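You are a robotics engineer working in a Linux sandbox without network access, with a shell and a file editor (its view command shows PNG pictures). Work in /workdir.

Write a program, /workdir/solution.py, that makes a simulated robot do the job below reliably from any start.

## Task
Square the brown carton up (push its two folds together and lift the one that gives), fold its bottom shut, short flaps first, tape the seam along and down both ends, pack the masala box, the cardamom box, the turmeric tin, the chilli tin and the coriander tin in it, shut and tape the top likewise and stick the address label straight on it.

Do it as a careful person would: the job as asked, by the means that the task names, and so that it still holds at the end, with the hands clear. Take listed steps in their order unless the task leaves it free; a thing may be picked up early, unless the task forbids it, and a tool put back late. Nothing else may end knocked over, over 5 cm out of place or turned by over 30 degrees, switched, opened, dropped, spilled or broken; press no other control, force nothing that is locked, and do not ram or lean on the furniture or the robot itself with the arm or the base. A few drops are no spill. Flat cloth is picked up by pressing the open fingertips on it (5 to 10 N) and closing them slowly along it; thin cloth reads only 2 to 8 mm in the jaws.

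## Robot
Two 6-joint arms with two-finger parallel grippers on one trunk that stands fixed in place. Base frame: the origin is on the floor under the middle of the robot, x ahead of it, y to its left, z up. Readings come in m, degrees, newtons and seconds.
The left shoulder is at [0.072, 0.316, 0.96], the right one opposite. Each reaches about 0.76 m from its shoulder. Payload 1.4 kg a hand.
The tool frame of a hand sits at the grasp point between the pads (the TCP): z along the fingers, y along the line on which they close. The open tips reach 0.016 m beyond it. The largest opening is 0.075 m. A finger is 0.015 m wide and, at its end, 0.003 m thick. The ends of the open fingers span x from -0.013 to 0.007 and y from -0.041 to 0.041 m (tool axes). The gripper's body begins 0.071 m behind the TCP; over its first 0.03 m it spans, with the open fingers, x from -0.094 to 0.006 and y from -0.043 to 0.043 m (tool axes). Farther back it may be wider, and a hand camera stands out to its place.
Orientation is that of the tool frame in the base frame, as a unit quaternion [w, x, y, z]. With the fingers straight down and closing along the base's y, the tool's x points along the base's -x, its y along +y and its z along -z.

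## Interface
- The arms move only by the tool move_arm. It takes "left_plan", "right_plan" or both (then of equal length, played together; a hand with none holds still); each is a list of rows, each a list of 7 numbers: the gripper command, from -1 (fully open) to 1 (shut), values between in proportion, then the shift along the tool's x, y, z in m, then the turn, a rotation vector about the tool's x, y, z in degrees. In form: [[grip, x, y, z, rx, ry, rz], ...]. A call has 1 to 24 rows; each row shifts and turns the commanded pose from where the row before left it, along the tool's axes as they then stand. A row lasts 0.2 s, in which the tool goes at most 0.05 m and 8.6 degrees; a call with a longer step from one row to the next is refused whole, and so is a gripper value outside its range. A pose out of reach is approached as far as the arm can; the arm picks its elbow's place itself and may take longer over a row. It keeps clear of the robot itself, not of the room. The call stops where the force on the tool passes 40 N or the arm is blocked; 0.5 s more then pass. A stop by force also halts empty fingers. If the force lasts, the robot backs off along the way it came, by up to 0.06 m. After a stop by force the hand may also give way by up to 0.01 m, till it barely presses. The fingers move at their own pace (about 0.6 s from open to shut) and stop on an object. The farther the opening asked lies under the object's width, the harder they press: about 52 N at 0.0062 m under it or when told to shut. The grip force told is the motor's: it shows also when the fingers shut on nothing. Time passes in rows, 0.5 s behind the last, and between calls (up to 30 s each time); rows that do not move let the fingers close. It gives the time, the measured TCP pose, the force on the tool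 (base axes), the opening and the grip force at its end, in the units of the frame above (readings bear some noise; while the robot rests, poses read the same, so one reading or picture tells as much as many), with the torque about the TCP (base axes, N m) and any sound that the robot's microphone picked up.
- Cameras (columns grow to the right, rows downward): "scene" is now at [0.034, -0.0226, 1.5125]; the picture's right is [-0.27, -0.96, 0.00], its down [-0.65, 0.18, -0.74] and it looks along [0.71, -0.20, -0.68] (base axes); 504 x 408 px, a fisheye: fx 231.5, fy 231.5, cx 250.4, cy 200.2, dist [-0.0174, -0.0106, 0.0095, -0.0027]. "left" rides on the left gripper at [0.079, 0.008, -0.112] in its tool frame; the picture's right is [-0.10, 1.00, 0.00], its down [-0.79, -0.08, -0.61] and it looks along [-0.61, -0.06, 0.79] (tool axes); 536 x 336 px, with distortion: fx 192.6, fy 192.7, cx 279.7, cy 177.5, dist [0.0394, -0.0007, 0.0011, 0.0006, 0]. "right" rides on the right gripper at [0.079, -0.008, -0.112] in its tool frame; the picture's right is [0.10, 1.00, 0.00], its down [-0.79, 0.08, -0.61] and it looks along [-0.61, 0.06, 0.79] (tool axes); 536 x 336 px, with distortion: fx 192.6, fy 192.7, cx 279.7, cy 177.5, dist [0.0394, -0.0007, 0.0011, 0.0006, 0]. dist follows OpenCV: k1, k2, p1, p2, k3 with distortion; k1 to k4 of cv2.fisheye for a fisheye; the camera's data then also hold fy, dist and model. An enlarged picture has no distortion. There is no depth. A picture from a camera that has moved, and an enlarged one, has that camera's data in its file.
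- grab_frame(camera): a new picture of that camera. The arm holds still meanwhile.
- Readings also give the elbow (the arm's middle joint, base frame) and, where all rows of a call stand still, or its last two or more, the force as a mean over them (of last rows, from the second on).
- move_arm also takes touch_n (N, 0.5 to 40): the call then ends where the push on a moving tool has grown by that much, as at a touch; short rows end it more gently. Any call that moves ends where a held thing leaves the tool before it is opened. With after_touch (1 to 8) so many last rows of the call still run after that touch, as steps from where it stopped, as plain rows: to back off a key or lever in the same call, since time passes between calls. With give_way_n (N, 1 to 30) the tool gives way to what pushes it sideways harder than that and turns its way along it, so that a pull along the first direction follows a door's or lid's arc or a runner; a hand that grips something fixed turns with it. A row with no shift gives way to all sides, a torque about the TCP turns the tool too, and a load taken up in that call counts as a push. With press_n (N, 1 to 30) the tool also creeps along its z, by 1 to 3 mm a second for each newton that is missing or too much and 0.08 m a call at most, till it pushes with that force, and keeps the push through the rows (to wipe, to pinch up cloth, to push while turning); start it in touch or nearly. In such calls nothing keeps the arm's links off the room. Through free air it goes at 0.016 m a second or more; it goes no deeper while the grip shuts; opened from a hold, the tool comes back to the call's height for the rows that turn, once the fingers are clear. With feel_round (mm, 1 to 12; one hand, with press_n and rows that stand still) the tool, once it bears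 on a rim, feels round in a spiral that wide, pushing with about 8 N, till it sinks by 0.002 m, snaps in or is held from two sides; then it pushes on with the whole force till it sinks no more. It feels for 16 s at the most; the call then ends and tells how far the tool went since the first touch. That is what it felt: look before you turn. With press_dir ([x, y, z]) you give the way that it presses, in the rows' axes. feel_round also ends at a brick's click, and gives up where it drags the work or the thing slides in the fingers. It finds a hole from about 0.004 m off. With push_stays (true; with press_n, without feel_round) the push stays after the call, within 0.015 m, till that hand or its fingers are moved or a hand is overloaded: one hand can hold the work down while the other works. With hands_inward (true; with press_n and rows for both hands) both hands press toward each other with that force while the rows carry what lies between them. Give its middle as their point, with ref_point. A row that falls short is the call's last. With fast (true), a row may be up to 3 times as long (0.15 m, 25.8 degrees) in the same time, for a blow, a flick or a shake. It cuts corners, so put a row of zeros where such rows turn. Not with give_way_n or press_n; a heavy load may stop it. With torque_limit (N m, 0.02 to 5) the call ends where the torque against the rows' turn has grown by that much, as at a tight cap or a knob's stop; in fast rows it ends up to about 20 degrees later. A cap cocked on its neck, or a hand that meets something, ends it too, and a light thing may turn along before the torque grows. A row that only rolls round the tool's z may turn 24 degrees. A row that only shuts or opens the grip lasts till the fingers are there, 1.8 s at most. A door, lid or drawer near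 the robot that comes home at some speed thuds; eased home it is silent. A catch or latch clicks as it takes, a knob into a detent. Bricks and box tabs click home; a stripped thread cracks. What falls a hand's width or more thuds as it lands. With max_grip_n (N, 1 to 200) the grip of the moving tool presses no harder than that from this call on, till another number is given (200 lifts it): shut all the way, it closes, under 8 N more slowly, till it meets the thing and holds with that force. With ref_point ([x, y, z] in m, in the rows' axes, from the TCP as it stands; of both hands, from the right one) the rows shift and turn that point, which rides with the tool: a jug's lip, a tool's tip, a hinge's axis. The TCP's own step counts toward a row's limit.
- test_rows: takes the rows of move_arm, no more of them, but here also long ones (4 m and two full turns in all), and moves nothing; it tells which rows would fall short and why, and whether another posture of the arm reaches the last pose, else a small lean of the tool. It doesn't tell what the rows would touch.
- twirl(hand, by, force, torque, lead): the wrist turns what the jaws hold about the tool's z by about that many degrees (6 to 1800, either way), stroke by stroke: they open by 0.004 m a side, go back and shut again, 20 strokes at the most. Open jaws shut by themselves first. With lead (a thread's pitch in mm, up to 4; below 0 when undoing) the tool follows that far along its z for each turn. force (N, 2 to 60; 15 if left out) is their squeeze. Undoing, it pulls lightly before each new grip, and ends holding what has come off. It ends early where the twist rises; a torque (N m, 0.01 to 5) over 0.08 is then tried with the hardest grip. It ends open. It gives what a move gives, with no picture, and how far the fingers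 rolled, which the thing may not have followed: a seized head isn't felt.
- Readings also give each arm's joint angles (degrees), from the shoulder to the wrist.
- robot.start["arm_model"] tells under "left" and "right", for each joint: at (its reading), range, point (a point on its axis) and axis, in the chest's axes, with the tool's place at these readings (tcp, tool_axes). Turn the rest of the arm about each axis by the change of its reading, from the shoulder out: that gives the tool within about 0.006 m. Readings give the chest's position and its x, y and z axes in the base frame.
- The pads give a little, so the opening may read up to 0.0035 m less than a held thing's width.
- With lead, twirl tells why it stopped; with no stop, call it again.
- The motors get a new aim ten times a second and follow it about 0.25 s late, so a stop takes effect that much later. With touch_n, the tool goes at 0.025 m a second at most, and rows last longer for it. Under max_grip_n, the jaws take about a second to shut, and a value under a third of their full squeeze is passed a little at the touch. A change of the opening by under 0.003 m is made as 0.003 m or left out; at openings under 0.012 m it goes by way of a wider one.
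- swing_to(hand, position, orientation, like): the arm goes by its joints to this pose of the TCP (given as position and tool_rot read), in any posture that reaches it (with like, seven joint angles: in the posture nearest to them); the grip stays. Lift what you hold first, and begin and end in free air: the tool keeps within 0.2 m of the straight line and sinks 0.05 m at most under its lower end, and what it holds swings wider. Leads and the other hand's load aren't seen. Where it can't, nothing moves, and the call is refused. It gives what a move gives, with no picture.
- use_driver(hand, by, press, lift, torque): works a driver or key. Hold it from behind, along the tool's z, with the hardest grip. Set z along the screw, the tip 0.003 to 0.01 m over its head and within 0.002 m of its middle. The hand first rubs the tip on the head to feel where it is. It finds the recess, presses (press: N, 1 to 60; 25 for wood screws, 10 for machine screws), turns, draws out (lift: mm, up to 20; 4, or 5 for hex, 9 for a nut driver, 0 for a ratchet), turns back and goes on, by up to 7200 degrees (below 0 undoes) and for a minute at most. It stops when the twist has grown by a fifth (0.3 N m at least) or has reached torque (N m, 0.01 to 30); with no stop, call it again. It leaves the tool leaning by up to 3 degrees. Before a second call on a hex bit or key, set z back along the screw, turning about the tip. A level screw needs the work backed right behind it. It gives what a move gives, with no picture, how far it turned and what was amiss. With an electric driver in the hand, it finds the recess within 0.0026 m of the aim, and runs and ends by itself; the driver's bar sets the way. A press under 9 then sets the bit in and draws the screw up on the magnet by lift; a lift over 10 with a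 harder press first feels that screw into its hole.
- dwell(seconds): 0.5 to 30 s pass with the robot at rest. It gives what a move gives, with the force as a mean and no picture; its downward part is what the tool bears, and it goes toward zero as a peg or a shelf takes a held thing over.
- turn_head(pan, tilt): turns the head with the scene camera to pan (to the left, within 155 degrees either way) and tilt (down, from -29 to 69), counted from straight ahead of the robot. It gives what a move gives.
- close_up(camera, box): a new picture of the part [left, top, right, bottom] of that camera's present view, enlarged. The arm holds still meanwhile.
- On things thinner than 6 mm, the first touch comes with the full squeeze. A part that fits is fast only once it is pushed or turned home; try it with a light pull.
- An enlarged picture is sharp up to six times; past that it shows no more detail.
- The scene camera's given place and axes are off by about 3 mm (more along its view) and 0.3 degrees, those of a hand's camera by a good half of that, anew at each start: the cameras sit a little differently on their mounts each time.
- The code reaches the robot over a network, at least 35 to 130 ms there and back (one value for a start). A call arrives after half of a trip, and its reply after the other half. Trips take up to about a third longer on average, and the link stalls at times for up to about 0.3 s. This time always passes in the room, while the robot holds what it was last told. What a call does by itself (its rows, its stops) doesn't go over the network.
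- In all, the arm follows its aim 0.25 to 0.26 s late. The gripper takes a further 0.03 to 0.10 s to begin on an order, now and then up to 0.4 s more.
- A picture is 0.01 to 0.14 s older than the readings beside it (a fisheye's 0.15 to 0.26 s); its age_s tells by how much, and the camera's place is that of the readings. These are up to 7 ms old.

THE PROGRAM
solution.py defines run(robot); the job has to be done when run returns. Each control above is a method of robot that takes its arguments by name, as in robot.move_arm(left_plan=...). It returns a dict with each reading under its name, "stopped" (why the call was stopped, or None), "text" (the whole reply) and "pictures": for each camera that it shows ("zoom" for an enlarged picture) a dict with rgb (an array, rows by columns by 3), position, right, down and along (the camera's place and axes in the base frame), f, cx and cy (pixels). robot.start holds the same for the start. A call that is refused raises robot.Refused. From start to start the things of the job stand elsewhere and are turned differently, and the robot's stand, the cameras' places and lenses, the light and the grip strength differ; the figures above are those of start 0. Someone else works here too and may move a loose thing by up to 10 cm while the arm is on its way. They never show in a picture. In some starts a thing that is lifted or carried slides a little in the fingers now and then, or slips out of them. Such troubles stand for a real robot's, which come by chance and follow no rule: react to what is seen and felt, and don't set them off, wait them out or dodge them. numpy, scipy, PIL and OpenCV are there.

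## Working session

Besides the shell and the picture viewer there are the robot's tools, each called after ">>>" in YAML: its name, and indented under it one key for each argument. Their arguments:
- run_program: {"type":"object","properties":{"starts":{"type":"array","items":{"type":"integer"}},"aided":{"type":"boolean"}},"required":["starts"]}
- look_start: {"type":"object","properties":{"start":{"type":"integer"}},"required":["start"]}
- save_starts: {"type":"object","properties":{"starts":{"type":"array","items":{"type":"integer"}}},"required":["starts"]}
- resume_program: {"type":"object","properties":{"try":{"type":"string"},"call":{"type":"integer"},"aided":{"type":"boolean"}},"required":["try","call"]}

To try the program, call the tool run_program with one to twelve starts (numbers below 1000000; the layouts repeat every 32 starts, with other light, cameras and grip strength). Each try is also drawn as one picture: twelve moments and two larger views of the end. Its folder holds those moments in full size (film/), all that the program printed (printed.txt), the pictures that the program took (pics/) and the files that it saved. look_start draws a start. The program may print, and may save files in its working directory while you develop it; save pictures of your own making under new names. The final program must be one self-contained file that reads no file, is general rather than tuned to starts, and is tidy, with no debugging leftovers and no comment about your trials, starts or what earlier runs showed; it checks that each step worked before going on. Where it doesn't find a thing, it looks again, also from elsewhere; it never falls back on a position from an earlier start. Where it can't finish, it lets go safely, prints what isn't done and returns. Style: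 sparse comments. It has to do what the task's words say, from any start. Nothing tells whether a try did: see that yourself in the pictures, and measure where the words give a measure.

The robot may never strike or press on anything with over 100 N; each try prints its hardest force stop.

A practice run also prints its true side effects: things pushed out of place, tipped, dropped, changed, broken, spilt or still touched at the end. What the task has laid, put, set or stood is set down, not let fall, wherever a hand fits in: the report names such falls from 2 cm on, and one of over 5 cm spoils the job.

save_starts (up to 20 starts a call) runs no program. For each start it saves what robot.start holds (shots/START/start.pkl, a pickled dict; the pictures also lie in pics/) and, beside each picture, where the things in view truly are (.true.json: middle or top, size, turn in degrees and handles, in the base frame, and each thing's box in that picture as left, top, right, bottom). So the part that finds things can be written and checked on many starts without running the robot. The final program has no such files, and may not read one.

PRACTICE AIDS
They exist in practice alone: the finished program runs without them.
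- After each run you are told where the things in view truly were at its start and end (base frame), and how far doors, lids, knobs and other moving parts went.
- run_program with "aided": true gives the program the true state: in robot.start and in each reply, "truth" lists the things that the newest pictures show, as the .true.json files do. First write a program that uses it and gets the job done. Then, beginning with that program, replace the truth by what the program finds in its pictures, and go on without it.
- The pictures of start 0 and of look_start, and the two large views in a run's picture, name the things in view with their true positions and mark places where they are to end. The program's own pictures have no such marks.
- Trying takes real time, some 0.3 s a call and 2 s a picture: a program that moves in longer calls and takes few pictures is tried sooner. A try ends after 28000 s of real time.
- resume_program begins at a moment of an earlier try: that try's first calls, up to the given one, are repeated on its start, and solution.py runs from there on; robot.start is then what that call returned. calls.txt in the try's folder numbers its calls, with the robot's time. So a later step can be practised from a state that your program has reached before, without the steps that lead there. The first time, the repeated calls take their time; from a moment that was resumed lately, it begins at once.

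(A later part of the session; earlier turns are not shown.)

```bash
cd /workdir/dev; sed -n 760,1230p job.py
```

```text
WIDE_LOOKS = (((0.45, 0.04), 90), ((0.45, 0.04), 125))


def flap_hold(yaw, pitch):
    """The right hand on a flap that leads off toward yaw, pitched down."""
    F = yawed(yaw) @ rot(Y, pitch)
    z = F @ yawed(35) @ X
    return tool(z, np.cross(z, F[:, 2]))


class Folder(Gunner):
    """Stands the carton up, folds its flaps and turns it over."""

    def see_box(self, rim, flaps, near=None, span=45):
        near = vec(*self.box.c[:2], self.box.yaw) if near is None else np.array(near)
        for _ in range(2):
            pose = self.search('the carton', ((near[:2] + (0.04, 0), 75), (near[:2], 115)),
                               lambda pic: find_box(pic.ignore(self.whole, self.drawings), near, rim, flaps, span))
            if np.linalg.norm(pose[:2] - near[:2]) < 0.07:
                break
            near[:2] = pose[:2]
        self.note_box(pose, rim)

    def restore(self, flaps):
        """Finds the carton after an upset and, if it has been shoved, brings it back."""
        self.see_box(self.box.c[2], flaps, (*self.box.c[:2], BENCH[2]), 90)
        if abs(self.flaps[2:]).max() < 12:
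            self.true_tube(flaps, 2)
        else:
            self.into_reach()

    def on_box(self, step, *args):
        self.persist(step, *args, review=lambda: self.restore(self.flaps))

    def box_at(self, pose, within, degrees):
        return np.linalg.norm(self.box.c[:2] - pose[:2]) < within and abs(wrap(self.box.yaw - pose[2], 180)) < degrees

    def note_box(self, pose, rim):
        self.box, self.shear, self.flaps = Box(*pose[:3], rim), pose[3], pose[4:]
        self.blocks['carton'] = self.box.block(FLAP * sincos(min(abs(self.flaps)))[1], 0.01 - 2 * FLAP * min(sincos(min(self.flaps))[0], 0))
        err(self, 'box', pose)  #D

    def stands(self):
        """Tells whether the tube stands; if not, it notes where it lies."""
        def find(pic):
            score = carton_score(pic.ignore(self.whole, self.drawings)) * pic.free
            standing, lying = find_box(pic, vec(*BENCH), UPSIDE_RIM, (0, 0, 0, 0), 90), find_tube(pic, self.tube)
            worth = [-np.inf if standing is None else pic.total(score, box_shape(standing, UPSIDE_RIM)),
                     -np.inf if lying is None else pic.total(score, tube_shape(lying))]
            print('stands', np.round(worth), standing if worth[0] > worth[1] else lying)  #D
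            return None if max(worth) < 0 else (worth[0] > worth[1], standing, lying)

        stands, standing, lying = self.search('the carton', WIDE_LOOKS, find)
        if stands:
            self.note_box(standing, UPSIDE_RIM)
        else:
            self.see_tube(lying)
        return stands

    def take_flap(self, edge, yaw, pitch):
        R, hold, lying = self.R, flap_hold(yaw, pitch), pitch < 60
        g = edge + 0.014 * (yawed(yaw) @ X if lying else -Z)
        self.travel({R: (g - (0.055 if lying else 0.08) * hold[:, 2], hold, opening(0.05))})
        self.settle(R, within=0.003)
        self.go(R, g + 0.008 * lying * Z, step=0.012)
        self.move({R: [(g + h * lying * pitch / 22 * Z, hold, grip) for h, grip in ((0.013, 0.4), (0.019, 0.9), (0.021, 1))]}, max_grip_n=200, rest=2)
        st(self, 'flap', R), tr(self, 'now', 'brown carton'), print('pitch', pitch)  #D
        if not 0.0008 < R.gap < 0.008:
            raise Upset('the flap was missed')
        return g

    def stand_up(self, edge, yaw, end):
        """Takes the lying carton by the edge of its upper flap and raises it till it hangs over end."""
        def room(pitch):
            hold = flap_hold(yaw, pitch)
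            return self.room(self.R, self.R.chain.ik(edge + 0.008 * Z - 0.03 * hold[:, 2], hold)[0], 0.05, ignore=('carton',))[0]

        low = next((a for a in range(22, 40, 3) if room(a) > 0.014), 40)
        g = self.take_flap(edge, yaw, low)
        top = max(g[2] + 0.07, end[2] + 0.04)
        steps = ((0.1, g[2] + 0.013 + low / 1000, low + 2), (0.35, (g[2] + 2 * top) / 3, max(low + 2, 32)), (0.6, top, 48), (0.85, top, 68), (1, end[2] + 0.012, 88))
        self.move({self.R: [(lifted(g + (end - g) * s, z), flap_hold(yaw + (-25 - yaw) * s, pitch)) for s, z, pitch in steps]}, step=0.016, turn=5)
        st(self, 'hung', self.R), tr(self, 'now', 'brown carton')  #D

    def set_down(self, edge, yaw):
        """Sets the hanging carton down with the held flap's edge there, facing yaw."""
        R, hold = self.R, flap_hold(yaw, 88)
        self.go(R, edge + 0.012 * Z, hold, step=0.016, turn=6)
        self.settle(R, within=0.004)
        self.go(R, edge - 0.016 * Z, step=0.008, touch_n=22, strict=False)
        st(self, 'set', R), tr(self, 'now', 'brown carton')  #D
        self.go(R, grip=opening(0.04))
        self.blocks['carton'] = Box(*BENCH, edge[2]).block(0, 0.01)
        self.go(R, R.cp - 0.075 * hold[:, 2])
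        self.rest()

    def raise_tube(self):
        s, c = sincos(self.tube[3])
        edge = vec(*self.tube[:2], TABLE + 0.002) + yawed(self.tube[2]) @ vec(-HEIGHT / 2 - FLAP, 0.085 - WIDTH * c, WIDTH * s)
        goal = Box(*BENCH, UPSIDE_RIM)
        self.stand_up(edge, self.tube[2], vec(0.44, 0.01, UPSIDE_RIM + FLAP))
        self.set_down(goal.at(-0.01, -WIDTH / 2, FLAP), heading(-goal.n))

    def stand_tube(self):
        self.see_tube(self.tube)
        for _ in range(4):
            if self.tube[3] < 65:
                self.square()
            self.attempt(self.raise_tube)
            if self.stands():
                return
        raise Failed('the carton could not be stood up')

    def fetch_box(self):
        """Carries the standing carton back to its place by one of its flaps."""
        def flaps(box, shear):
            across = yawed(-shear) @ box.n
            return [(box.at(h=FLAP) + s * half, heading(s * out)) for s in (1, -1)
                    for half, out in ((across * WIDTH / 2, box.n), (box.t * LENGTH / 2, np.cross(Z, across)))]

        def lean(edge, yaw):
            Q = self.R.leant(edge, flap_hold(yaw, 88), 1)
            return np.linalg.norm(turn_between(Q, flap_hold(yaw, 88))) + 90 * (self.R.margin(edge, Q) < 0)

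        now, goal = flaps(self.box, self.shear), flaps(Box(*BENCH, self.box.c[2]), self.shear)
        ways = [(a, b) for i, a in enumerate(now) for b in goal[i % 2::2] if i % 2 == 0 or max(self.flaps[:2]) < 12]
        start, end = min(ways, key=lambda w: lean(*w[0]) + lean(*w[1]) + abs(wrap(w[0][1] - w[1][1])) / 30)
        print('fetch', mm(start[0]), round(start[1]), round(end[1]), round(lean(*start)), round(lean(*end)))  #D
        if lean(*start) + lean(*end) > 35:
            raise Failed('the carton is out of reach')
        grip = self.take_flap(*start, 88)
        self.move({self.R: [(grip + 0.026 * Z,), ((grip + end[0]) / 2 + 0.019 * Z, flap_hold(start[1] + wrap(end[1] - start[1]) / 2, 88))]}, step=0.016, turn=6)
        self.set_down(*end)

    def shear_back(self):
        """Holds both long flaps, carries the tube to its place and bends it a little past square."""
        L, R = self.L, self.R
        rim, past = self.box.c[2], np.clip(0.9 * self.shear + 9 * np.sign(self.shear), -35, 35) * (abs(self.shear) > 2.5)
        now, goal = vec(*self.box.c[:2], self.box.yaw, self.shear), vec(*BENCH, -past)

        def holds(pose, back=0.0, gap=0.0):
            box = Box(*pose[:3], rim + FLAP - 0.016)
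            half = (WIDTH / 2 + 0.001) * yawed(-pose[3]) @ box.n
            hands = {L: (box.c + half, tool(-Z - 0.6 * box.t - 0.1 * box.n, box.t)), R: (box.c - half, flap_hold(box.yaw - 270, 95))}
            return {a: (p - back * Q[:, 2], Q, opening(gap)) for a, (p, Q) in hands.items()}

        self.travel(holds(now, 0.072, 0.052))
        self.settle(L, R, within=0.003)
        self.play(holds(now, 0, 0.052), step=0.014)
        self.play(holds(now), max_grip_n=200)
        st(self, 'both'), tr(self, 'now', 'brown carton')  #D
        if not all(0.0008 < a.gap < 0.008 for a in (L, R)):
            raise Upset('a flap was missed')
        self.play(*(holds(now + (goal - now) * s) for s in (0.25, 0.5, 0.75, 1)), step=0.012, turn=4, rest=3)
        st(self, 'bent'), tr(self, 'now', 'brown carton')  #D
        self.play(holds((*BENCH, 0)), step=0.012, rest=1)
        self.play(holds((*BENCH, 0), 0, 0.035))
        self.blocks['carton'] = Box(*BENCH, rim).block(FLAP, 0.01)
        self.play(holds((*BENCH, 0), 0.072, 0.035))

    def true_tube(self, flaps, slack=1):
        """A little shear may stay: the short flaps take it out as they go in."""
        for k in range(6):
            if abs(self.shear) < 3.5 * slack + 3 * k and self.box_at(BENCH, 0.02 * slack, 6 * slack):
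                return
            self.attempt(self.shear_back if self.box_at(BENCH, 0.07, 28) else self.fetch_box)
            self.see_box(self.box.c[2], flaps, BENCH, 90)
        if abs(self.shear) > 20 or not self.box_at(BENCH, 0.04 * slack, 12 * slack):
            raise Failed('the carton does not stay square and in its place')

    def crease(self, k):
        """Pinches a flap and tips it in. A mere push would shear the empty tube flat or slide it away."""
        box, side, arm = self.box, (-1) ** k, self.R if k < 2 else self.L
        wall = Box(*box.at(side * LENGTH / 2)[:2], box.yaw - self.shear, UPSIDE_RIM)

        def hold(angle, back=0.0, gap=0.0):
            s, c = sincos(angle)
            along = c * Z - s * side * (wall.t if k < 2 else box.n)
            if k < 2:
                p, Q = wall.at(0, 0.005) + 0.062 * along, tool(np.interp(angle, (0, 55), (0.95, 0.7)) * wall.n - along, -wall.n)
            else:
                p, Q = box.at(0.088, side * WIDTH / 2) + 0.058 * along, tool(-box.t - 0.33 * along, -along)
            return p - 0.004 * Z - back * Q[:, 2], Q, opening(gap)

        self.travel({arm: hold(self.flaps[k], 0.09, 0.052)})
        self.settle(arm, within=0.003)
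        self.go(arm, *hold(self.flaps[k], 0, 0.052), step=0.014)
        self.go(arm, grip=1, max_grip_n=200)
        if not 0.0008 < arm.gap < 0.008:
            raise Upset('a flap was missed')
        self.move({arm: [hold(a) for a in np.linspace(self.flaps[k], 57, 5)[1:]]}, turn=5, rest=1)
        st(self, 'crease', arm), tr(self, 'now', 'brown carton')  #D
        self.move({arm: [hold(42), hold(30)]}, turn=5)
        tr(self, 'now', 'brown carton')  #D
        self.go(arm, *hold(28, 0, 0.035))
        tr(self, 'now', 'brown carton')  #D
        self.go(arm, *hold(25, 0.09, 0.035))
        tr(self, 'now', 'brown carton')  #D

    def creased(self, k, flaps, tries):
        self.flaps[k] = 0
        for _ in range(tries):
            self.attempt(self.crease, k)
            self.see_box(UPSIDE_RIM, flaps)
            if self.flaps[k] > 12:
                return True
            self.restore(flaps)

    def crease_flaps(self):
        self.true_tube((0, 0, 0, 0), 3)
        if not (self.creased(0, (20, 0, 0, 0), 3) and self.creased(1, (20, 20, 0, 0), 3)):
            raise Failed('the short flaps do not fold')
        self.true_tube((20, 20, 0, 0))

    def flap_pose(self, arm, short, angle, face=1, force=0.0):
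        """The shut fingertips on the flap of that arm's side, from outside (face 1) or from inside."""
        t, n = self.box.t, self.box.n
        inward = -arm.side * (t if short else n)
        aside = np.interp(angle, (0, 45), (0, 0.035)) * (arm.side > 0 and self.box.c[2] == RIM)
        hinge = self.box.c - (inward * LENGTH / 2 + 0.012 * n if short else inward * WIDTH / 2 + aside * t)
        if short and arm.side > 0:
            R = tool(-Z + np.interp(angle, (30, 120), (0.7, 0.45)) * inward, t)
        elif short:
            R = tool(-Z + np.interp(angle, (-30, 0, 120), (0.95, 0.75, 0.45)) * n, -n)
        else:
            R = tool(-Z + (0.8 * inward - 0.7 * t if arm.side > 0 else 0.6 * inward - 0.1 * t), t)
        s, c = sincos(angle)
        along, normal = s * inward + c * Z, face * (s * Z - c * inward)
        tip = hinge + 0.054 * along + 0.006 * normal
        if face * angle < 0:
            tip = hinge + FLAP * along - 0.02 * Z - 0.006 * face * inward
        return fingertip(arm, tip, arm.leant(tip - 0.016 * R[:, 2], R, 2), -force * normal)

    def bar_pose(self, h):
        """The slanted back of the right fingers level over both short flaps."""
        R = rot(self.box.t, -5) @ tool(-Z - 0.79 * self.box.t, -self.box.t)
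        return self.box.at(-0.058, -0.027, h) - R @ vec(-0.005, 0, 0.016), R, 1

    def reach_flaps(self, arms, short, angle, face=1):
        goal = {a: self.flap_pose(a, short, angle, face) for a in arms}
        over = {a: lifted(p, self.box.c[2] + 0.125) for a, (p, R, _) in goal.items()}
        self.travel({a: (over[a], a.leant(over[a], goal[a][1]), 1) for a in arms})
        self.settle(*arms, within=0.006)
        self.move({a: [goal[a]] for a in arms}, step=0.02)
        st(self, 'reached', *arms)  #D
        self.settle(*arms, within=0.005)

    def sweep(self, arms, short, start, end, face=1, force=0.0):
        angles = np.linspace(start, end, 2 + int(abs(end - start) / 15))[1:]
        self.move({a: [self.flap_pose(a, short, k, face, force) for k in angles] for a in arms}, step=0.016, rest=int(force > 0))

    def rise(self, *arms):
        self.move({a: [(p := lifted(a.cp, self.box.c[2] + 0.125), a.leant(p, a.cR))] for a in arms})

    def fold_short(self):
        arms, start = (self.L, self.R), np.clip(min(self.flaps[:2]) - 15, -65, 3)
        self.reach_flaps(arms, True, start)
        self.sweep(arms, True, start, 125, force=2)
        tr(self, 'now', 'brown carton'), print('short', [self.box.local(a.tip).round(3) for a in arms])  #D
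        self.sweep(arms, True, 125, 50)
        self.rise(*arms)
        tr(self, 'now', 'brown carton')  #D

    def press_home(self, *arms):
        """A finger that has missed its flap meets nothing at the rim."""
        self.sweep(arms, False, 75, 93, force=10)
        st(self, 'shut'), tr(self, 'now', 'brown carton')  #D
        if not all(a.p[2] - a.cp[2] > 0.007 for a in arms):
            self.sweep(arms, False, 93, 35)
            self.rise(*arms)
            raise Upset('a long flap has not gone home')

    def press_long(self):
        """Presses both long flaps home and lets them spring back."""
        arms = (self.L, self.R)
        self.press_home(*arms)
        self.sweep(arms, False, 93, 35)
        self.rise(*arms)
        self.blocks['carton'] = self.box.block(0.055, 0.01)
        self.rest()
        self.see_box(self.box.c[2], (90, 90, 50, 50))

    def nip(self, end):
        """Squeezes a short flap flat against the inside of its wall, so that it springs back level."""
        R, Q = self.R, tool(-Z + 0.35 * self.box.n, -self.box.n)

        def straddle(h, gap=0.07, off=0.02):
            p = self.box.at(end * (LENGTH / 2 + 0.002 + off - gap / 2), -0.005, h) - 0.016 * Q[:, 2]
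            return p, R.leant(p, Q, 3), opening(gap)

        self.travel({R: straddle(0.11)})
        self.go(R, *straddle(0.055))
        self.settle(R, within=0.003)
        self.move({R: [straddle(-0.01), straddle(-0.042, 0.06, 0.002)]}, step=0.012)
        self.move({R: [straddle(-0.042, gap, 0) for gap in (0.045, 0.03, 0.018, 0.012)]}, max_grip_n=200, rest=2, strict=False)
        self.go(R, grip=opening(0.005), rest=2, strict=False)
        doubled = R.gap > 0.0062
        st(self, 'nip', R), print('squeeze', R.squeeze), tr(self, 'now', 'brown carton')  #D
        self.move({R: [straddle(-0.04, 0.03, 0), straddle(-0.03, 0.05, 0.004), straddle(0.01), straddle(0.11)]}, step=0.02)
        tr(self, 'now', 'brown carton')  #D
        if not doubled:
            raise Upset('a short flap was missed')

    def fold_long(self):
        arms, start = (self.L, self.R), min(*self.flaps[2:], 30) - 22
        self.reach_flaps(arms, False, start)
        self.sweep(arms, False, start, 75, force=3)
        tr(self, 'now', 'brown carton'), print('long', [self.box.local(a.tip).round(3) for a in arms])  #D
        self.press_long()

    def tuck_short(self, flaps, mend):
        """Folds the short flaps in. If a finger misses, the other one shoves the carton."""
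        for _ in range(4):
            before = vec(*self.box.c[:2], self.box.yaw)
            self.attempt(self.fold_short)
            self.see_box(self.box.c[2], flaps)
            if self.box_at(before, 0.02, 10) and min(self.flaps[:2]) > 5:
                return
            print('AGAIN moved')  #D
            mend()
        raise Failed('the short flaps do not fold')

    def shut_short(self):
        """The short flaps have to lie level, or they jam the long ones."""
        self.tuck_short((50, 50, 0, 0), lambda: self.true_tube((50, 50, 0, 0), 1.5))
        for end in (-1, 1):
            self.on_box(self.nip, end)
            self.on_box(self.rest)
            self.see_box(UPSIDE_RIM, (90, 90, 0, 0))
        self.true_tube((90, 90, 0, 0), 1.4)

    def shut_bottom(self):
        if not self.creased(2, (90, 90, 0, 0), 2):
            self.shut_short()
            self.creased(2, (90, 90, 0, 0), 2)
        if self.flaps[2] < 12 or not self.creased(3, (90, 90, 25, 0), 4):
            raise Failed('the long flaps do not fold')
        self.on_box(self.fold_long)

    def into_reach(self):
        self.place_box((*BENCH[:2], 148), 0.06, 8)

    def shut_top(self):
        self.into_reach()
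        self.tuck_short((15, 15, *self.flaps[2:]), self.into_reach)
        self.flaps[:2] = 65
        self.on_box(self.fold_long_over)

    def raise_long(self, end):
        """Pushes the spread long flaps upright, both at once: one alone would slide the carton away."""
        arms, start = (self.L, self.R), np.clip(min(self.flaps[2:]) - 20, -65, end)
        self.reach_flaps(arms, False, start)
        self.sweep(arms, False, start, 10, force=3)
        st(self, 'raised'), tr(self, 'now', 'brown carton')  #D
        self.sweep(arms, False, 10, end)
        self.rise(self.R)

    def fold_long_over(self):
        """The goods stop the short flaps, so the right hand holds them down while the far flap goes over them."""
        self.into_reach()
        if self.flaps[2] > 30:
            return self.fold_long()
        L, R, box = self.L, self.R, self.box
        start = -18
        self.raise_long(start)
        self.travel({R: self.bar_pose(0.1)})
        self.move({R: [self.bar_pose(0.05)]})
        self.settle(R)
        self.move({R: [self.bar_pose(-0.004)]}, step=0.012, rest=1)
        tr(self, 'now', 'brown carton')  #D
        self.sweep((L,), False, start, 54, force=3)
        st(self, 'long'), tr(self, 'now', 'brown carton')  #D
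        self.move({R: [self.bar_pose(0.055)]}, step=0.025)
        self.move({R: [self.bar_pose(0.085), self.bar_pose(0.12)], L: [self.flap_pose(L, False, a, 1, 3) for a in (62, 75)]}, step=0.02)
        self.press_home(L)
        self.blocks['carton'] = box.block(0.07, 0.01)
        self.reach_flaps((R,), False, start)
        self.sweep((R,), False, start, 75, force=3)
        self.press_long()

    def pinch_way(self, arm, tips, inward):
        """The best way to hold the shut fingers while their tip goes along these points on a wall."""
        ways = np.array([tool(-Z + k * inward + j * np.cross(Z, inward), yawed(a) @ X) for k in (0.5, 0.9) for j in (0, -0.7, 0.7) for a in range(0, 360, 30)])
        q, margin = zip(*(arm.chain.ik(tip - 0.016 * ways[:, :, 2], ways) for tip in tips))
        room = np.minimum(self.room(arm, q[0], 0), self.room(arm, q[-1], 0, ignore=('carton',)))
        return ways[np.argmax(np.minimum(np.min(margin, axis=0), 20) + 1000 * np.minimum(room, 0.012))]

    def steer_box(self, goal, on_the_spot):
        """Slides the closed carton toward the goal between two fingertips. To turn it on the spot, they push near opposite corners."""
        now, rim = vec(*self.box.c[:2], self.box.yaw), self.box.c[2]
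        by = vec(*(goal[:2] - now[:2]) * (not on_the_spot), np.clip(wrap(goal[2] - now[2], 180), -65, 65))
        across = 90 if on_the_spot else 90 * round((80 - now[2] - by[2] / 2) / 90)
        across += 180 * (sincos(now[2] + by[2] / 2 + across + 30)[0] < 0)
        half, lever, squeeze = (WIDTH if across % 180 else LENGTH) / 2, 0.075 * np.sign(by[2]) * on_the_spot, 0.6 if on_the_spot else 8

        def out(arm, s):
            return arm.side * yawed(now[2] + s * by[2] + across) @ X

        def tip(arm, s, off=0.0):
            return lifted(now + s * by, rim - 0.03) + (half + 0.003 + off) * out(arm, s) + lever * np.cross(Z, out(arm, s))

        hands = {a: self.pinch_way(a, [tip(a, 0, 0.02), tip(a, 0.5), tip(a, 1, 0.03)], -out(a, 0.5)) for a in (self.L, self.R)}

        def pinch(s, off=0.0, force=0.0):
            return {a: fingertip(a, tip(a, s, off), R, -force * out(a, s)) for a, R in hands.items()}

        self.travel(pinch(0, 0.035))
        self.settle(self.L, self.R, within=0.004)
        self.play(pinch(0, 0, squeeze), step=0.012)
        st(self, 'pinch'), tr(self, 'brown carton')  #D
        self.play(*(pinch(s, 0, squeeze) for s in np.linspace(0, 1, 6)[1:]), step=0.012, rest=1)
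        st(self, 'steered'), tr(self, 'brown carton')  #D
        self.play(pinch(1, 0.035), step=0.018)
        self.note_box(vec(*(now + by), 0, *self.flaps), rim)

    def place_box(self, goal, within, degrees, suits=lambda: True):
        for _ in range(6):
            if self.box_at(goal, within, degrees) and suits():
                return
            flaps = self.flaps
            self.attempt(self.steer_box, np.array(goal), self.box_at(goal, min(within, 0.03), 90) and suits())
            self.see_box(self.box.c[2], flaps, (*self.box.c[:2], goal[2]), 90)
        if not self.box_at(goal, 1.6 * within, 1.6 * degrees):
            raise Failed('the carton could not be slid into its place')

    def make_room(self):
        """Slides the carton away from the fallen gun."""
        if self.box is not None and self.box.c[1] < 0.07:
            self.place_box((0.41, 0.125, self.box.yaw), 0.03, 20)
            return True

    def clamp(self, centre, yaw, roll, force=0.0, off=0.0):
        """The open left fingertips and the shut right ones on the long walls, rolled with the carton."""
        n = yawed(yaw - 90) @ X
        left, right = (centre + s * (WIDTH / 2 + 0.0015 + off) * n for s in (1, -1))
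        Rl, Rr = tool(rot(n, roll - 82) @ -Z - n, -n), tool(rot(n, roll - 58) @ -Z + n, n) @ rot(Z, -90)
        return {self.L: (*self.L.loaded(left - Rl @ (0.005, 0, 0.016), Rl, (-force * n, left)), opening(0.066)),
                self.R: (*self.R.loaded(right - Rr @ (0, 0, 0.017), Rr, (force * n, right)), 1)}

    def roll_over(self):
        """Takes the carton between the hands and lays it on its far end, the open side toward the robot."""
        self.place_box((BENCH[0] + 0.01, BENCH[1], 154), 0.03, 13)
        box, yaw = self.box, 168
        ahead, n = -yawed(yaw) @ X, yawed(yaw - 90) @ X
        middle, foot = box.at(h=-0.002 - HEIGHT / 2), vec(max(0.325, self.edge + 0.025), 0.035, TABLE)

        def rolled(angle):
            return foot + rot(n, angle) @ ((FLAP + HEIGHT / 2) * Z - (LENGTH / 2 + 0.002) * ahead)

        self.travel(self.clamp(middle, box.yaw, 0, 0, 0.04))
        self.play(self.clamp(middle, box.yaw, 0, 0, 0.02), step=0.02)
        self.settle(self.L, self.R)
        self.play(*(self.clamp(middle, box.yaw, 0, *k) for k in ((1, -0.003), (CLAMP_FORCE, 0))), step=0.006, turn=2, rest=1)
        st(self, 'clamp'), tr(self, 'brown carton'), print('slack', (self.L.tip - self.R.tip) @ box.n - WIDTH)  #D
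        for s, h in ((0, 0.048), (0.25, 0.07), (0.5, 0.083), (0.75, 0.083), (1, 0.06)):
            aloft = lifted(middle + (rolled(70) - middle) * s, middle[2] + h), box.yaw + (yaw - box.yaw) * s, 70 * s
            self.play(self.clamp(*aloft, CLAMP_FORCE), step=0.012, turn=4)
            print('   tips', [mm(Box(*aloft[0][:2], aloft[1], aloft[0][2]).local(a.tip)) for a in (self.L, self.R)]), tr(self, 'brown carton')  #D
            if np.linalg.norm(self.L.tip - self.R.tip) < WIDTH - 0.018:
                self.play(self.clamp(*aloft, 0, 0.05), step=0.012)
                raise Upset('the carton has slipped from between the hands')
        self.play(*(self.clamp(rolled(a), yaw, a, CLAMP_FORCE) for a in (70, 80, 90)), step=0.012, turn=4)
        self.play(*(self.clamp(rolled(90), yaw, 85, 0, off) for off in (0.025, 0.045)), step=0.012)
        self.note_upended(vec(*(foot + (FLAP + HEIGHT) / 2 * ahead)[:2], yaw - 180))
        print('lying', self.lying)  #D
        st(self, 'rolled'), tr(self, 'now', 'brown carton')  #D

    def note_upended(self, pose):
        self.lying, self.blocks['carton'] = pose, [slab(pose, (FLAP + HEIGHT, WIDTH + 0.005, LENGTH + 0.005))]

    def stand_upright(self):
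```

```bash
cd /workdir/dev; sed -n 1230,1660p job.py; cat main.py
```

```text
    def stand_upright(self):
        goal = Box(*BENCH, RIM)
        edge = lifted(self.lying, TABLE + LENGTH + 0.002) - yawed(self.lying[2]) @ X * (FLAP + HEIGHT) / 2
        self.stand_up(edge, self.lying[2], goal.at(-LENGTH / 2, 0, FLAP + 0.02))
        self.set_down(goal.at(-LENGTH / 2, 0, FLAP), heading(-goal.t))

    def posture(self, pic):
        """The outline is much the same in all three postures; the top is taped, plain or open."""
        pic.ignore(self.whole, self.drawings)
        shut, lying = find_box(pic, vec(*BENCH), UPSIDE_RIM, (90, 90, 90, 90), 90), find_upended(pic, vec(self.edge + 0.14, 0.02, -12))
        if shut is not None and np.median(tape_along(pic, shut, UPSIDE_RIM)) > 0.12:
            self.note_box(shut, UPSIDE_RIM)
            return 'upside down'
        if lying is not None and evenly_lit(pic, placed([CORNERS * (0.15, 0.12, 0)], lying, TABLE + LENGTH)):
            self.note_upended(lying)
            return 'on end'
        if (upright := find_box(pic, vec(*BENCH), RIM, (0, 0, 0, 0), 90)) is not None:
            self.note_box(upright, RIM)
            return 'upright'

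    def turn_over(self):
        posture = 'upside down'
        for _ in range(8):
            self.attempt(self.stand_upright if posture == 'on end' else self.roll_over)
            posture = self.search('the carton', WIDE_LOOKS, self.posture)
            print('POSTURE', posture)  #D
            if posture == 'upright':
                return
        raise Failed('the carton could not be turned over')

    def spread(self, short):
        """Bends a pair of flaps far outward, which also softens their creases."""
        arms = (self.L, self.R)
        self.reach_flaps(arms, short, 22, -1)
        self.sweep(arms, short, 22, -88, -1, 1)
        st(self, 'spread'), tr(self, 'now', 'brown carton')  #D
        self.sweep(arms, short, -88, -10, -1)
        self.rise(*arms)
        self.blocks['carton'] = self.box.block(0.07, 0.11)

    def spread_flaps(self):
        self.true_tube((0, 0, 0, 0))
        for short in (False, True):
            self.on_box(self.spread, short)
        self.on_box(self.rest)
        self.see_box(RIM, (-30, -40, -25, -28))


TAPING = ((0.435, 0.008, 152.0), (0.43, 0.0, 147.0), (0.423, -0.008, 142.0))
WALL, OVER, TAIL = LENGTH / 2 + 0.014, 0.012, -0.04


class Taper(Folder):
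    """Steers the gun's roller in the seam's plane: s along the seam, h over the top, with the handle leant ahead."""

    def gun_pose(self, s, h, lean, along=0.0, onto=0.0):
        box, (sin, cos) = self.box, sincos(lean)
        G = np.column_stack([-Z * cos - box.t * sin, Z * sin - box.t * cos, -box.n])
        r = box.at(*(self.shift + (s, 0.0008 * abs(along), h)))
        return self.R.loaded(r + G @ (self.grip[0] - ROLLER), G @ self.grip[1], (along * box.t - onto * Z, r), (5 * Z, r - G @ (0.12, -0.05, 0)))

    def roll(self, *way, step=0.01):
        self.move({self.R: [self.gun_pose(*w) for w in way]}, step=step, turn=4, rest=1, strict=False)
        at = self.box.local(self.on_gun(ROLLER)) - self.shift
        if way[-1][3:4] != (-1.5,) or 'snap' in self.heard: print('roll', mm(way[-1][:2]), *way[-1][2:], 'at', mm(at), 'F', mm(self.box.local(self.box.c + self.R.force) / 1000), gunerr(self), self.last.get('heard', ''))  #D
        self.R.trim = self.R.trim - 0.5 * at[1] * self.box.n
        return at

    def hover(self, s, h, lean):
        at = self.roll((s, h, lean), step=0.015)
        self.R.trim = self.R.trim - (at[0] - s) * self.box.t - 0.6 * (at[2] - h) * Z

    def sight_roller(self):
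        """The arm bends, so the roller is not where its readings put it. A touch on the table and a look tell where it is."""
        R, box = self.R, self.box
        self.shift = vec(0, -0.16, TABLE + OVER - box.c[2])
        self.travel({R: self.gun_pose(-0.06, 0.04, 0)})
        self.check_grip()
        self.roll((-0.06, 0.025, 0))
        self.move({R: [self.gun_pose(-0.06, -0.035, 0)]}, step=0.004, touch_n=7, strict=False)
        high = np.clip(TABLE + OVER - self.on_gun(ROLLER)[2] - 0.002, -0.02, 0.02)
        print('touch', mm([high]), gunerr(self))  #D
        self.roll((-0.06, 0.04, 0))
        read, strip = self.on_gun(ROLLER), self.on_gun(STRIP)
        pic = self.look(read + 0.04 * Z, 60).ignore(self.whole, self.drawings)
        pic.free *= pic.mask([read + CORNERS * 0.085]) > pic.mask(box_shape((*box.c[:2], box.yaw, 0, *self.flaps), box.c[2]))
        tape = 2 * np.clip(pic.warm / 0.1 - 0.5, 0, 1) * pic.coloured(-25, 65, 0) - 1
        off = pic.fit(tape, lambda x: [strip + x], [(a, b, high) for a in (-0.015, 0, 0.015) for b in (-0.015, 0, 0.015)], (0.004, 0.004, 0), 3)
        print('sight', mm(box.local(box.c + off)), round(pic.share(tape, [strip + off]), 2), gunerr(self))  #D
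        if pic.share(tape, [strip + off]) < 0.2 or np.linalg.norm(off) > 0.045:
            raise Upset('the roller is not to be seen')
        self.shift = -box.local(box.c + off)

    def check_grip(self):
        if self.gun_slid():
            raise Upset('the tape gun has slid in the fingers')

    def pin(self, at, R, gap, force, above):
        L, p = self.L, at - 0.014 * R[:, 2]
        self.travel({L: (p + above * Z, R, opening(gap))})
        self.settle(L)
        push = 0.3 * force
        for _ in range(4):
            self.move({L: [L.loaded(p, R, (-push * Z, p))]}, step=0.01, rest=2)
            if L.force[2] > force - 3:
                break
            push += min(0.8 * (force - L.force[2]), 8)
        st(self, 'pin', L)  #D

    def unpin(self, aside):
        self.go(self.L, self.L.p + 0.055 * Z + aside, self.L.R, step=0.015)

    def is_shut(self):
        self.see_box(self.box.c[2], (90, 90, 90, 90))
        raised = flaps_raised(self.picture, (*self.box.c[:2], self.box.yaw), self.box.c[2])
        print('raised', np.round(raised, 2))  #D
        return max(raised) < 0.3

    def hold_shut(self):
        """The open left hand presses both long flaps down."""
        before = vec(*self.box.c[:2], self.box.yaw)
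        for aside in (0, -0.009, 0.009):
            self.pin(self.box.at(0.06, aside, 0.006), tool(-Z - 0.6 * self.box.t, self.box.t), 0.075, 24, 0.08)
            shut = self.is_shut()
            if not self.box_at(before, 0.025, 8):
                raise Upset('the carton has slid away')
            if shut:
                return
            self.unpin(0.03 * Z)
        raise Upset('the long flaps cannot be held down')

    def start_tape(self):
        """Rolls up the far end and over its edge. The tape rips off its roll if it has taken."""
        self.travel({self.R: self.gun_pose(-0.15, 0.02, 0)})
        self.check_grip()
        for aside in (0, 0.011, -0.022):
            self.shift[1] += aside
            self.roll((-0.15, 0.02, 0), (-0.15, -0.028, 0), step=0.015)
            self.hover(-0.15, TAIL, 0)
            self.heard = []
            self.roll((-WALL, TAIL, 0, 9, -1))
            wall = self.roll((-WALL, -0.028, 0, 9, -1))[0]
            self.roll((-WALL, -0.014, 0, 9, -2), (-WALL, -0.008, 0, 1, -1))
            self.roll((-WALL, 0.022, 5, 0, -1))
            if 'rip' in self.heard:
                self.shift[0] += np.clip(wall + WALL - 0.011, -0.01, 0.02)
                self.heard = []
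                return self.land_roller()
        raise Upset('the tape does not take')

    def land_roller(self):
        """Sets the roller on the top right at its edge: the tape tears if the roller skips much of it."""
        self.hover(-0.11, 0.024, 12)
        for s in (-0.101, -0.09, -0.079):
            self.roll((s, 0.022, 12))
            if (high := self.roll((s, OVER, 12, 1, 7))[2] - OVER) > -0.007:
                self.shift[2] += high
                return
            self.roll((-WALL, 0.024, 12))
        raise Upset('the roller does not find the top')

    def press_on(self, s, lean):
        at = self.roll((s, OVER, lean, 1, 7))
        if at[0] < s - 0.04 or abs(at[1]) > 0.025:
            raise Upset('the roller has left the seam')
        return at

    def end_tape(self):
        """Rolls on till the roller drops over the near edge, then down that end, and tips the gun back till its blade cuts."""
        self.shift[2] += self.press_on(0.065, 54)[2] - OVER
        top = self.press_on(0.08, 54)[2]
        for s in np.arange(0.089, 0.16, 0.009):
            if (at := self.press_on(s, 54))[2] < top - 0.0045:
                break
        self.shift[0] += 0.7 * (at[0] - WALL)
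        h = -0.016
        at = self.roll((WALL, h, 54, -7, 1))
        whole = 'snap' not in self.heard
        for _ in range(4):
            if at[2] > TAIL + 0.007:
                h += max(TAIL + 0.003 - at[2], -0.016)
                at = self.roll((WALL, h, 54, -7, 1))
        self.heard = []
        for lean in range(54, 13, -5):
            self.roll((WALL, h, lean, -1.5))
            if 'snap' in self.heard:
                break
        self.tape_ran = whole and 'snap' in self.heard
        self.roll((0.145, TAIL, lean), (0.145, 0.05, 10), step=0.015)

    def card_room(self, box):
        return outside(box.at(-0.209, 0, 0.065), *self.blocks['card'][0]) - 0.06

    def has_room_to_tape(self):
        """The gun's roll starts close to the card, and its handle ends close to the left shoulder."""
        return self.card_room(self.box) > -0.015 and np.linalg.norm((self.box.at(0.36) - self.L.chain.base)[:2]) > 0.11

    def place_to_tape(self):
        goal = next((k for k in TAPING if self.card_room(Box(*k, self.box.c[2])) > 0.015), TAPING[-1])
        self.place_box(goal, 0.03, 6, self.has_room_to_tape)

    def lay_tape(self):
        self.tape_ran = False
        self.place_to_tape()
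        self.bring_gun(self.park)
        self.place_to_tape()
        self.take_gun(TAPE_GRIP)
        self.sight_roller()
        self.hold_shut()
        box = self.box
        self.start_tape()
        self.press_on(-0.05, 15)
        self.unpin(0.02 * box.t)
        self.pin(box.at(0, 0.06, 0.004), tool(-Z - 1.4 * box.n - 0.55 * box.t, -Z), 0.04, 20, 0.03)
        self.press_on(0.02, 34)
        self.end_tape()
        self.unpin(0.03 * box.n)
        self.rest(self.L)
        self.lay_gun(self.park)

    def taped(self):
        shut = self.is_shut()
        box, pic = self.box, self.picture
        richer = tape_along(pic, (*box.c[:2], box.yaw), box.c[2])
        tail, *sides = [pic.share(pic.sat - pic.hue / 60, [box.at(LENGTH / 2, w, -0.034) + CORNERS * (0, 0.016, 0.012) @ yawed(-box.yaw)]) for w in (0, -0.052, 0.052)]
        print('taped', np.round(richer, 2), round(tail - np.mean(sides), 2))  #D
        return shut and self.tape_ran and min(richer) > max(0.08, 0.45 * np.median(richer)) and tail - np.mean(sides) > 0.06

    def tape_seam(self):
        self.until(self.taped, 'the seam is not taped', self.lay_tape, tries=4)


PACKET_SLOTS = ((-0.057, -0.033, 22), (-0.057, 0.033, 22))
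TIN_SLOTS = ((0.074, -0.033, 3), (0.074, 0.033, 3), (0.019, 0, 15))


class Packer(Taper):
    def free_slot(self, name):
        """Place along and across the carton, and pitch of the hand, with room for the thing and the fingers."""
        size = GOODS[name][0]
        slots = np.array([(s + a, w + b, pitch, 0.01 * k + np.hypot(a, b)) for k, (s, w, pitch) in enumerate(TIN_SLOTS if size is TIN else PACKET_SLOTS)
                          for a in np.arange(-0.006, 0.031, 0.003) * -np.sign(s - 0.03) for b in np.arange(-0.036, 0.037, 0.003)])
        slots = slots[(np.abs(slots[:, 0]) < 0.105 - size[0] / 2) & (np.abs(slots[:, 1]) < 0.0365)]
        outline = np.vstack([(RING if size is TIN else CORNERS) * size, [(-0.008, k * (size[1] / 2 + 0.004), 0) for k in (-1, 0, 1)]])
        points = self.box.c + (slots[:, None, :2] + outline[:, :2]) @ np.array([self.box.t, self.box.n])
        points[..., 2] = TABLE + 0.018
        room = np.min([np.ones(len(slots))] + [outside(points, *k).min(1) for blocks in self.inside.values() for k in blocks], axis=0)
        k = np.argmin(slots[:, 3] + 12 * np.maximum(0.004 - room, 0))
        print('slot', name, mm(slots[k, :2]), mm([room[k]]))  #D
        return (*slots[k, :2], int(slots[k, 2]))

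    def sight_held(self, name, hang):
        """Where the held thing truly is against the hand's reading, along and across the carton."""
        L, box = self.L, self.box
        seen = find_held(self.look(L.p, 50), name, vec(*L.p[:2], box.yaw), L.p[2] - hang)
        if seen is None:
            raise Upset(f'the {name} is not to be seen in the hand')
        s, w, _ = np.clip(box.local(seen) - box.local(L.p), -0.02, 0.02)
        self.across.append(w)
        print('held', mm((s, w)), thing(self, name) and mm(box.local(np.array(thing(self, name)['centre'])) - box.local(L.p)))  #D
        return s, np.median(self.across)

    def pack_one(self, name):
        L, box = self.L, self.box
        s, w, pitch = self.free_slot(name)
        self.see_goods(name)
        pitches = sorted(range(0, pitch + 11, 4), key=lambda a: abs(a - pitch))
        if (way := self.grasp(name, pitches)) is None:
            self.set_aside(name, BENCH_ZONES)
            if (way := self.grasp(name, pitches)) is None:
                raise Failed(f'the {name} cannot be taken upright')
        self.pick(name, way)
        R = rot(box.t, -250 * w) @ yawed(box.yaw + 180) @ rot(Y, -pitch) @ down()
        hang = GRASP_Z - TABLE + 0.00025 * pitch
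        spot = lifted(box.at(s, w), TABLE + 0.011 + hang)
        inward = lifted(box.c - spot, 0) * 0.25
        over = spot + inward + 0.165 * Z
        self.travel({L: (over, L.leant(over, R, 8))})
        self.go(L, spot + inward + 0.11 * Z, R, step=0.02)
        self.settle(L)
        along, across = self.sight_held(name, hang)
        spot, R = spot - along * box.t - across * box.n, rot(box.t, 220 * across) @ R
        self.move({L: [(spot + inward + 0.055 * Z, R), (spot + 0.045 * Z,)]}, step=0.015)
        self.put(spot, L.gap + 0.012)
        intrue(self, name, s, w)  #D
        self.move({L: [(spot + 0.045 * Z,), (spot + inward + 0.11 * Z,), (over, L.leant(over, R, 8))]}, step=0.025)

    def packed(self, name):
        self.see_box(RIM, self.flaps)
        for other in {name, *self.inside}:
            if (pose := find_packed(self.picture, other, (*self.box.c[:2], self.box.yaw), RIM)) is not None:
                self.inside[other] = goods_blocks(other, pose)
        return name in self.inside

    def pack(self):
        self.across, self.inside = [], {}
        for name in GOODS:
            self.until(partial(self.packed, name), f'the {name} is not in the carton', self.pack_one, name)
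            del self.goods[name]
            self.blocks.pop(name, None)


ASIDE = -0.022


def pinch_pose(tip, yaw, pitch):
    """Jaws that close on a level sheet, with their ends at tip."""
    R = yawed(yaw) @ rot(Y, 90 - pitch) @ tool(X, Y)
    return tip - 0.016 * R[:, 2], R


class Job(Packer):
    def return_gun(self):
        self.bring_gun(self.gun_home)

    def turn_box(self):
        self.place_box((*BENCH[:2], 208), 0.03, 7)

    def pinch_label(self, middle, depth):
        """Closes the right fingers on the end that juts from the feeder; that bends it upward."""
        R = self.R
        aim, Q = pinch_pose(middle - (LABEL[0] / 2 - depth) * yawed(self.label[2]) @ X, self.label[2], 45)
        self.travel({R: (aim - 0.05 * Q[:, 2], Q, opening(0.045))})
        for back in (0.015, 0):
            self.settle(R)
            seen = find_label_near(self.without_arms(self.glance(R), 0.001), self.label)
            print('label hover', seen is not None and mm((seen - middle) @ yawed(self.label[2])))  #D
            if seen is None or np.linalg.norm(seen - middle) > 0.028:
                raise Upset('the label has been moved')
            self.go(R, aim + seen - middle - back * Q[:, 2], step=0.01)
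        self.settle(R)
        self.go(R, grip=opening(0.014), max_grip_n=200, strict=False)
        self.go(R, R.cp + 0.01 * Z, grip=1, rest=3, strict=False)
        st(self, 'label', R)  #D
        return R.gap < 0.008

    def peel_label(self):
        """The label is too thin to show in the opening, so only a look tells whether it has come along."""
        R = self.R
        self.see_feeder()
        middle = lifted(self.label, LABEL_Z)
        if not (self.pinch_label(middle, 0.013) or self.pinch_label(middle, 0.007)):
            raise Upset('the fingers close on the feeder')
        clear = R.p + yawed(self.label[2]) @ (-0.05, 0, 0.09)
        if self.go(R, clear, step=0.012, strict=False):
            self.go(R, clear, step=0.012)
        st(self, 'peeled', R)  #D
        R.load = np.array([[x, 0, z, 0.015] for x in (-0.025, 0.025) for z in (0.03, 0.06, 0.1)])
        self.travel({R: self.label_hold(-0.02, 0.11)})
        st(self, 'carried', R)  #D
        if find_label(self.look(middle), lambda p: np.linalg.norm(p - middle) < 0.05) is not None:
            R.let_go()
            raise Upset('the label has stayed on its feeder')

    def take_label(self):
        self.persist(self.peel_label, review=lambda: len(self.R.load))

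    def label_hold(self, ahead, h):
        return pinch_pose(self.box.at(-ahead, ASIDE, h), self.box.yaw - 180, 58)

    def aim_label(self):
        """Steers the hanging label over its place, by sight."""
        R, box = self.R, self.box
        p, Q = self.label_hold(-0.02, 0.11)
        self.travel({R: (p, Q)})
        self.settle(R)
        edge = p + 0.005 * Q[:, 2]
        for _ in range(4):
            pic = self.look(box.at(0, ASIDE, 0.05), 45)
            pic.free[:] = 1
            seen = find_held_label(pic, edge, box.yaw - 180)
            tr(self, 'address label')  #D
            if seen is None:
                raise Upset('the label is not in the hand')
            off, turned = lifted(seen - edge, 0), seen[2] - box.yaw + 180
            if np.linalg.norm(off) < 0.004 and abs(turned) < 1.5:
                return
            R.trim, R.twist = R.trim - off, yawed(-turned) @ R.twist
            self.go(R, rest=1)

    def dab(self, at, force, gap=0.0):
        """The left fingertips press on the top."""
        Q = tool(-Z - 0.6 * self.box.n, self.box.n)
        return (*fingertip(self.L, at, Q, -force * Z)[:2], opening(gap))

    def press_label(self, s, w):
        over = self.dab(self.box.at(s, w, 0.045), 0, 0.03)
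        self.travel({self.L: over})
        self.settle(self.L)
        self.move({self.L: [self.dab(self.box.at(s, w, 0.002), 8, 0.03)]}, step=0.008, rest=1)
        st(self, 'dab', self.L)  #D
        return over

    def lay_label(self):
        """The free end lands first and the left hand presses it on; then the right hand lets go."""
        L, R, box = self.L, self.R, self.box
        self.aim_label()
        for way in ((-0.02, 0.075), (-0.021, 0.062), (-0.03, 0.048), (-0.039, 0.035), (-0.044, 0.024)):
            self.move({R: [self.label_hold(*way)]}, step=0.008, rest=1)
        over = self.press_label(-0.028, ASIDE)
        R.let_go()
        self.go(R, R.cp + 0.006 * Z, grip=opening(0.015))
        self.go(R, R.cp + 0.04 * box.t, step=0.006)
        self.go(R, R.cp + 0.03 * box.t + 0.05 * Z)
        self.rest(R)
        self.move({L: [over]}, step=0.015)

    def see_label(self):
        self.persist(self.rest)
        self.see_box(RIM, (90, 90, 90, 90))
        pose, fits = find_stuck_label(self.picture, vec(*self.box.at(0, ASIDE)[:2], self.box.yaw), RIM + 0.003)
        s, w, _ = self.box.local(pose)
        print('label', mm((s, w)), round(wrap(pose[2] - self.box.yaw, 180), 1), round(fits, 2)), tr(self, 'address label', 'brown carton')  #D
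        if fits < 0.6:
            raise Failed('the label is not on the carton')
        return s, w, wrap(pose[2] - self.box.yaw, 180)

    def stick_label(self):
        self.persist(self.lay_label, review=lambda: not len(self.R.load))
        s, w, _ = self.see_label()
        self.persist(lambda: [self.move({self.L: [self.press_label(s + d, w)]}, step=0.015) for d in (0.038, 0, -0.038)])
        if abs(self.see_label()[2]) > 8:
            raise Failed('the label is askew')

    def give_up(self):
        for last in (self.back_off, *(partial(self.set_down_here, a) for a in (self.L, self.R) if len(a.load)), self.rest):
            with suppress(Failed, Upset, self.robot.Refused):
                last()


def run(robot):
    job = Job(robot)
    steps = [('square the carton up', (job.survey, job.square, job.park_gun, job.stand_tube)),
             ('fold its bottom shut', (job.crease_flaps, job.shut_short, job.shut_bottom)),
             ('tape the bottom', (job.tape_seam,)),
             ('pack the goods', (job.turn_over, job.spread_flaps, job.pack)),
             ('fold the top shut', (job.shut_top,)),
             ('tape the top', (job.tape_seam,)),
             ('put the tape gun back', (job.return_gun,)),
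             ('stick the label on', (job.turn_box, job.take_label, job.stick_label))]
    while steps:
        try:
            for part in steps[0][1]:
                part()
        except Exception as trouble:
            print(f'Stopped: {trouble}. Not done: {", ".join(name for name, _ in steps)}.')
            return job.give_up()
        steps.pop(0)
    print('The carton is packed, taped and labelled.')
```

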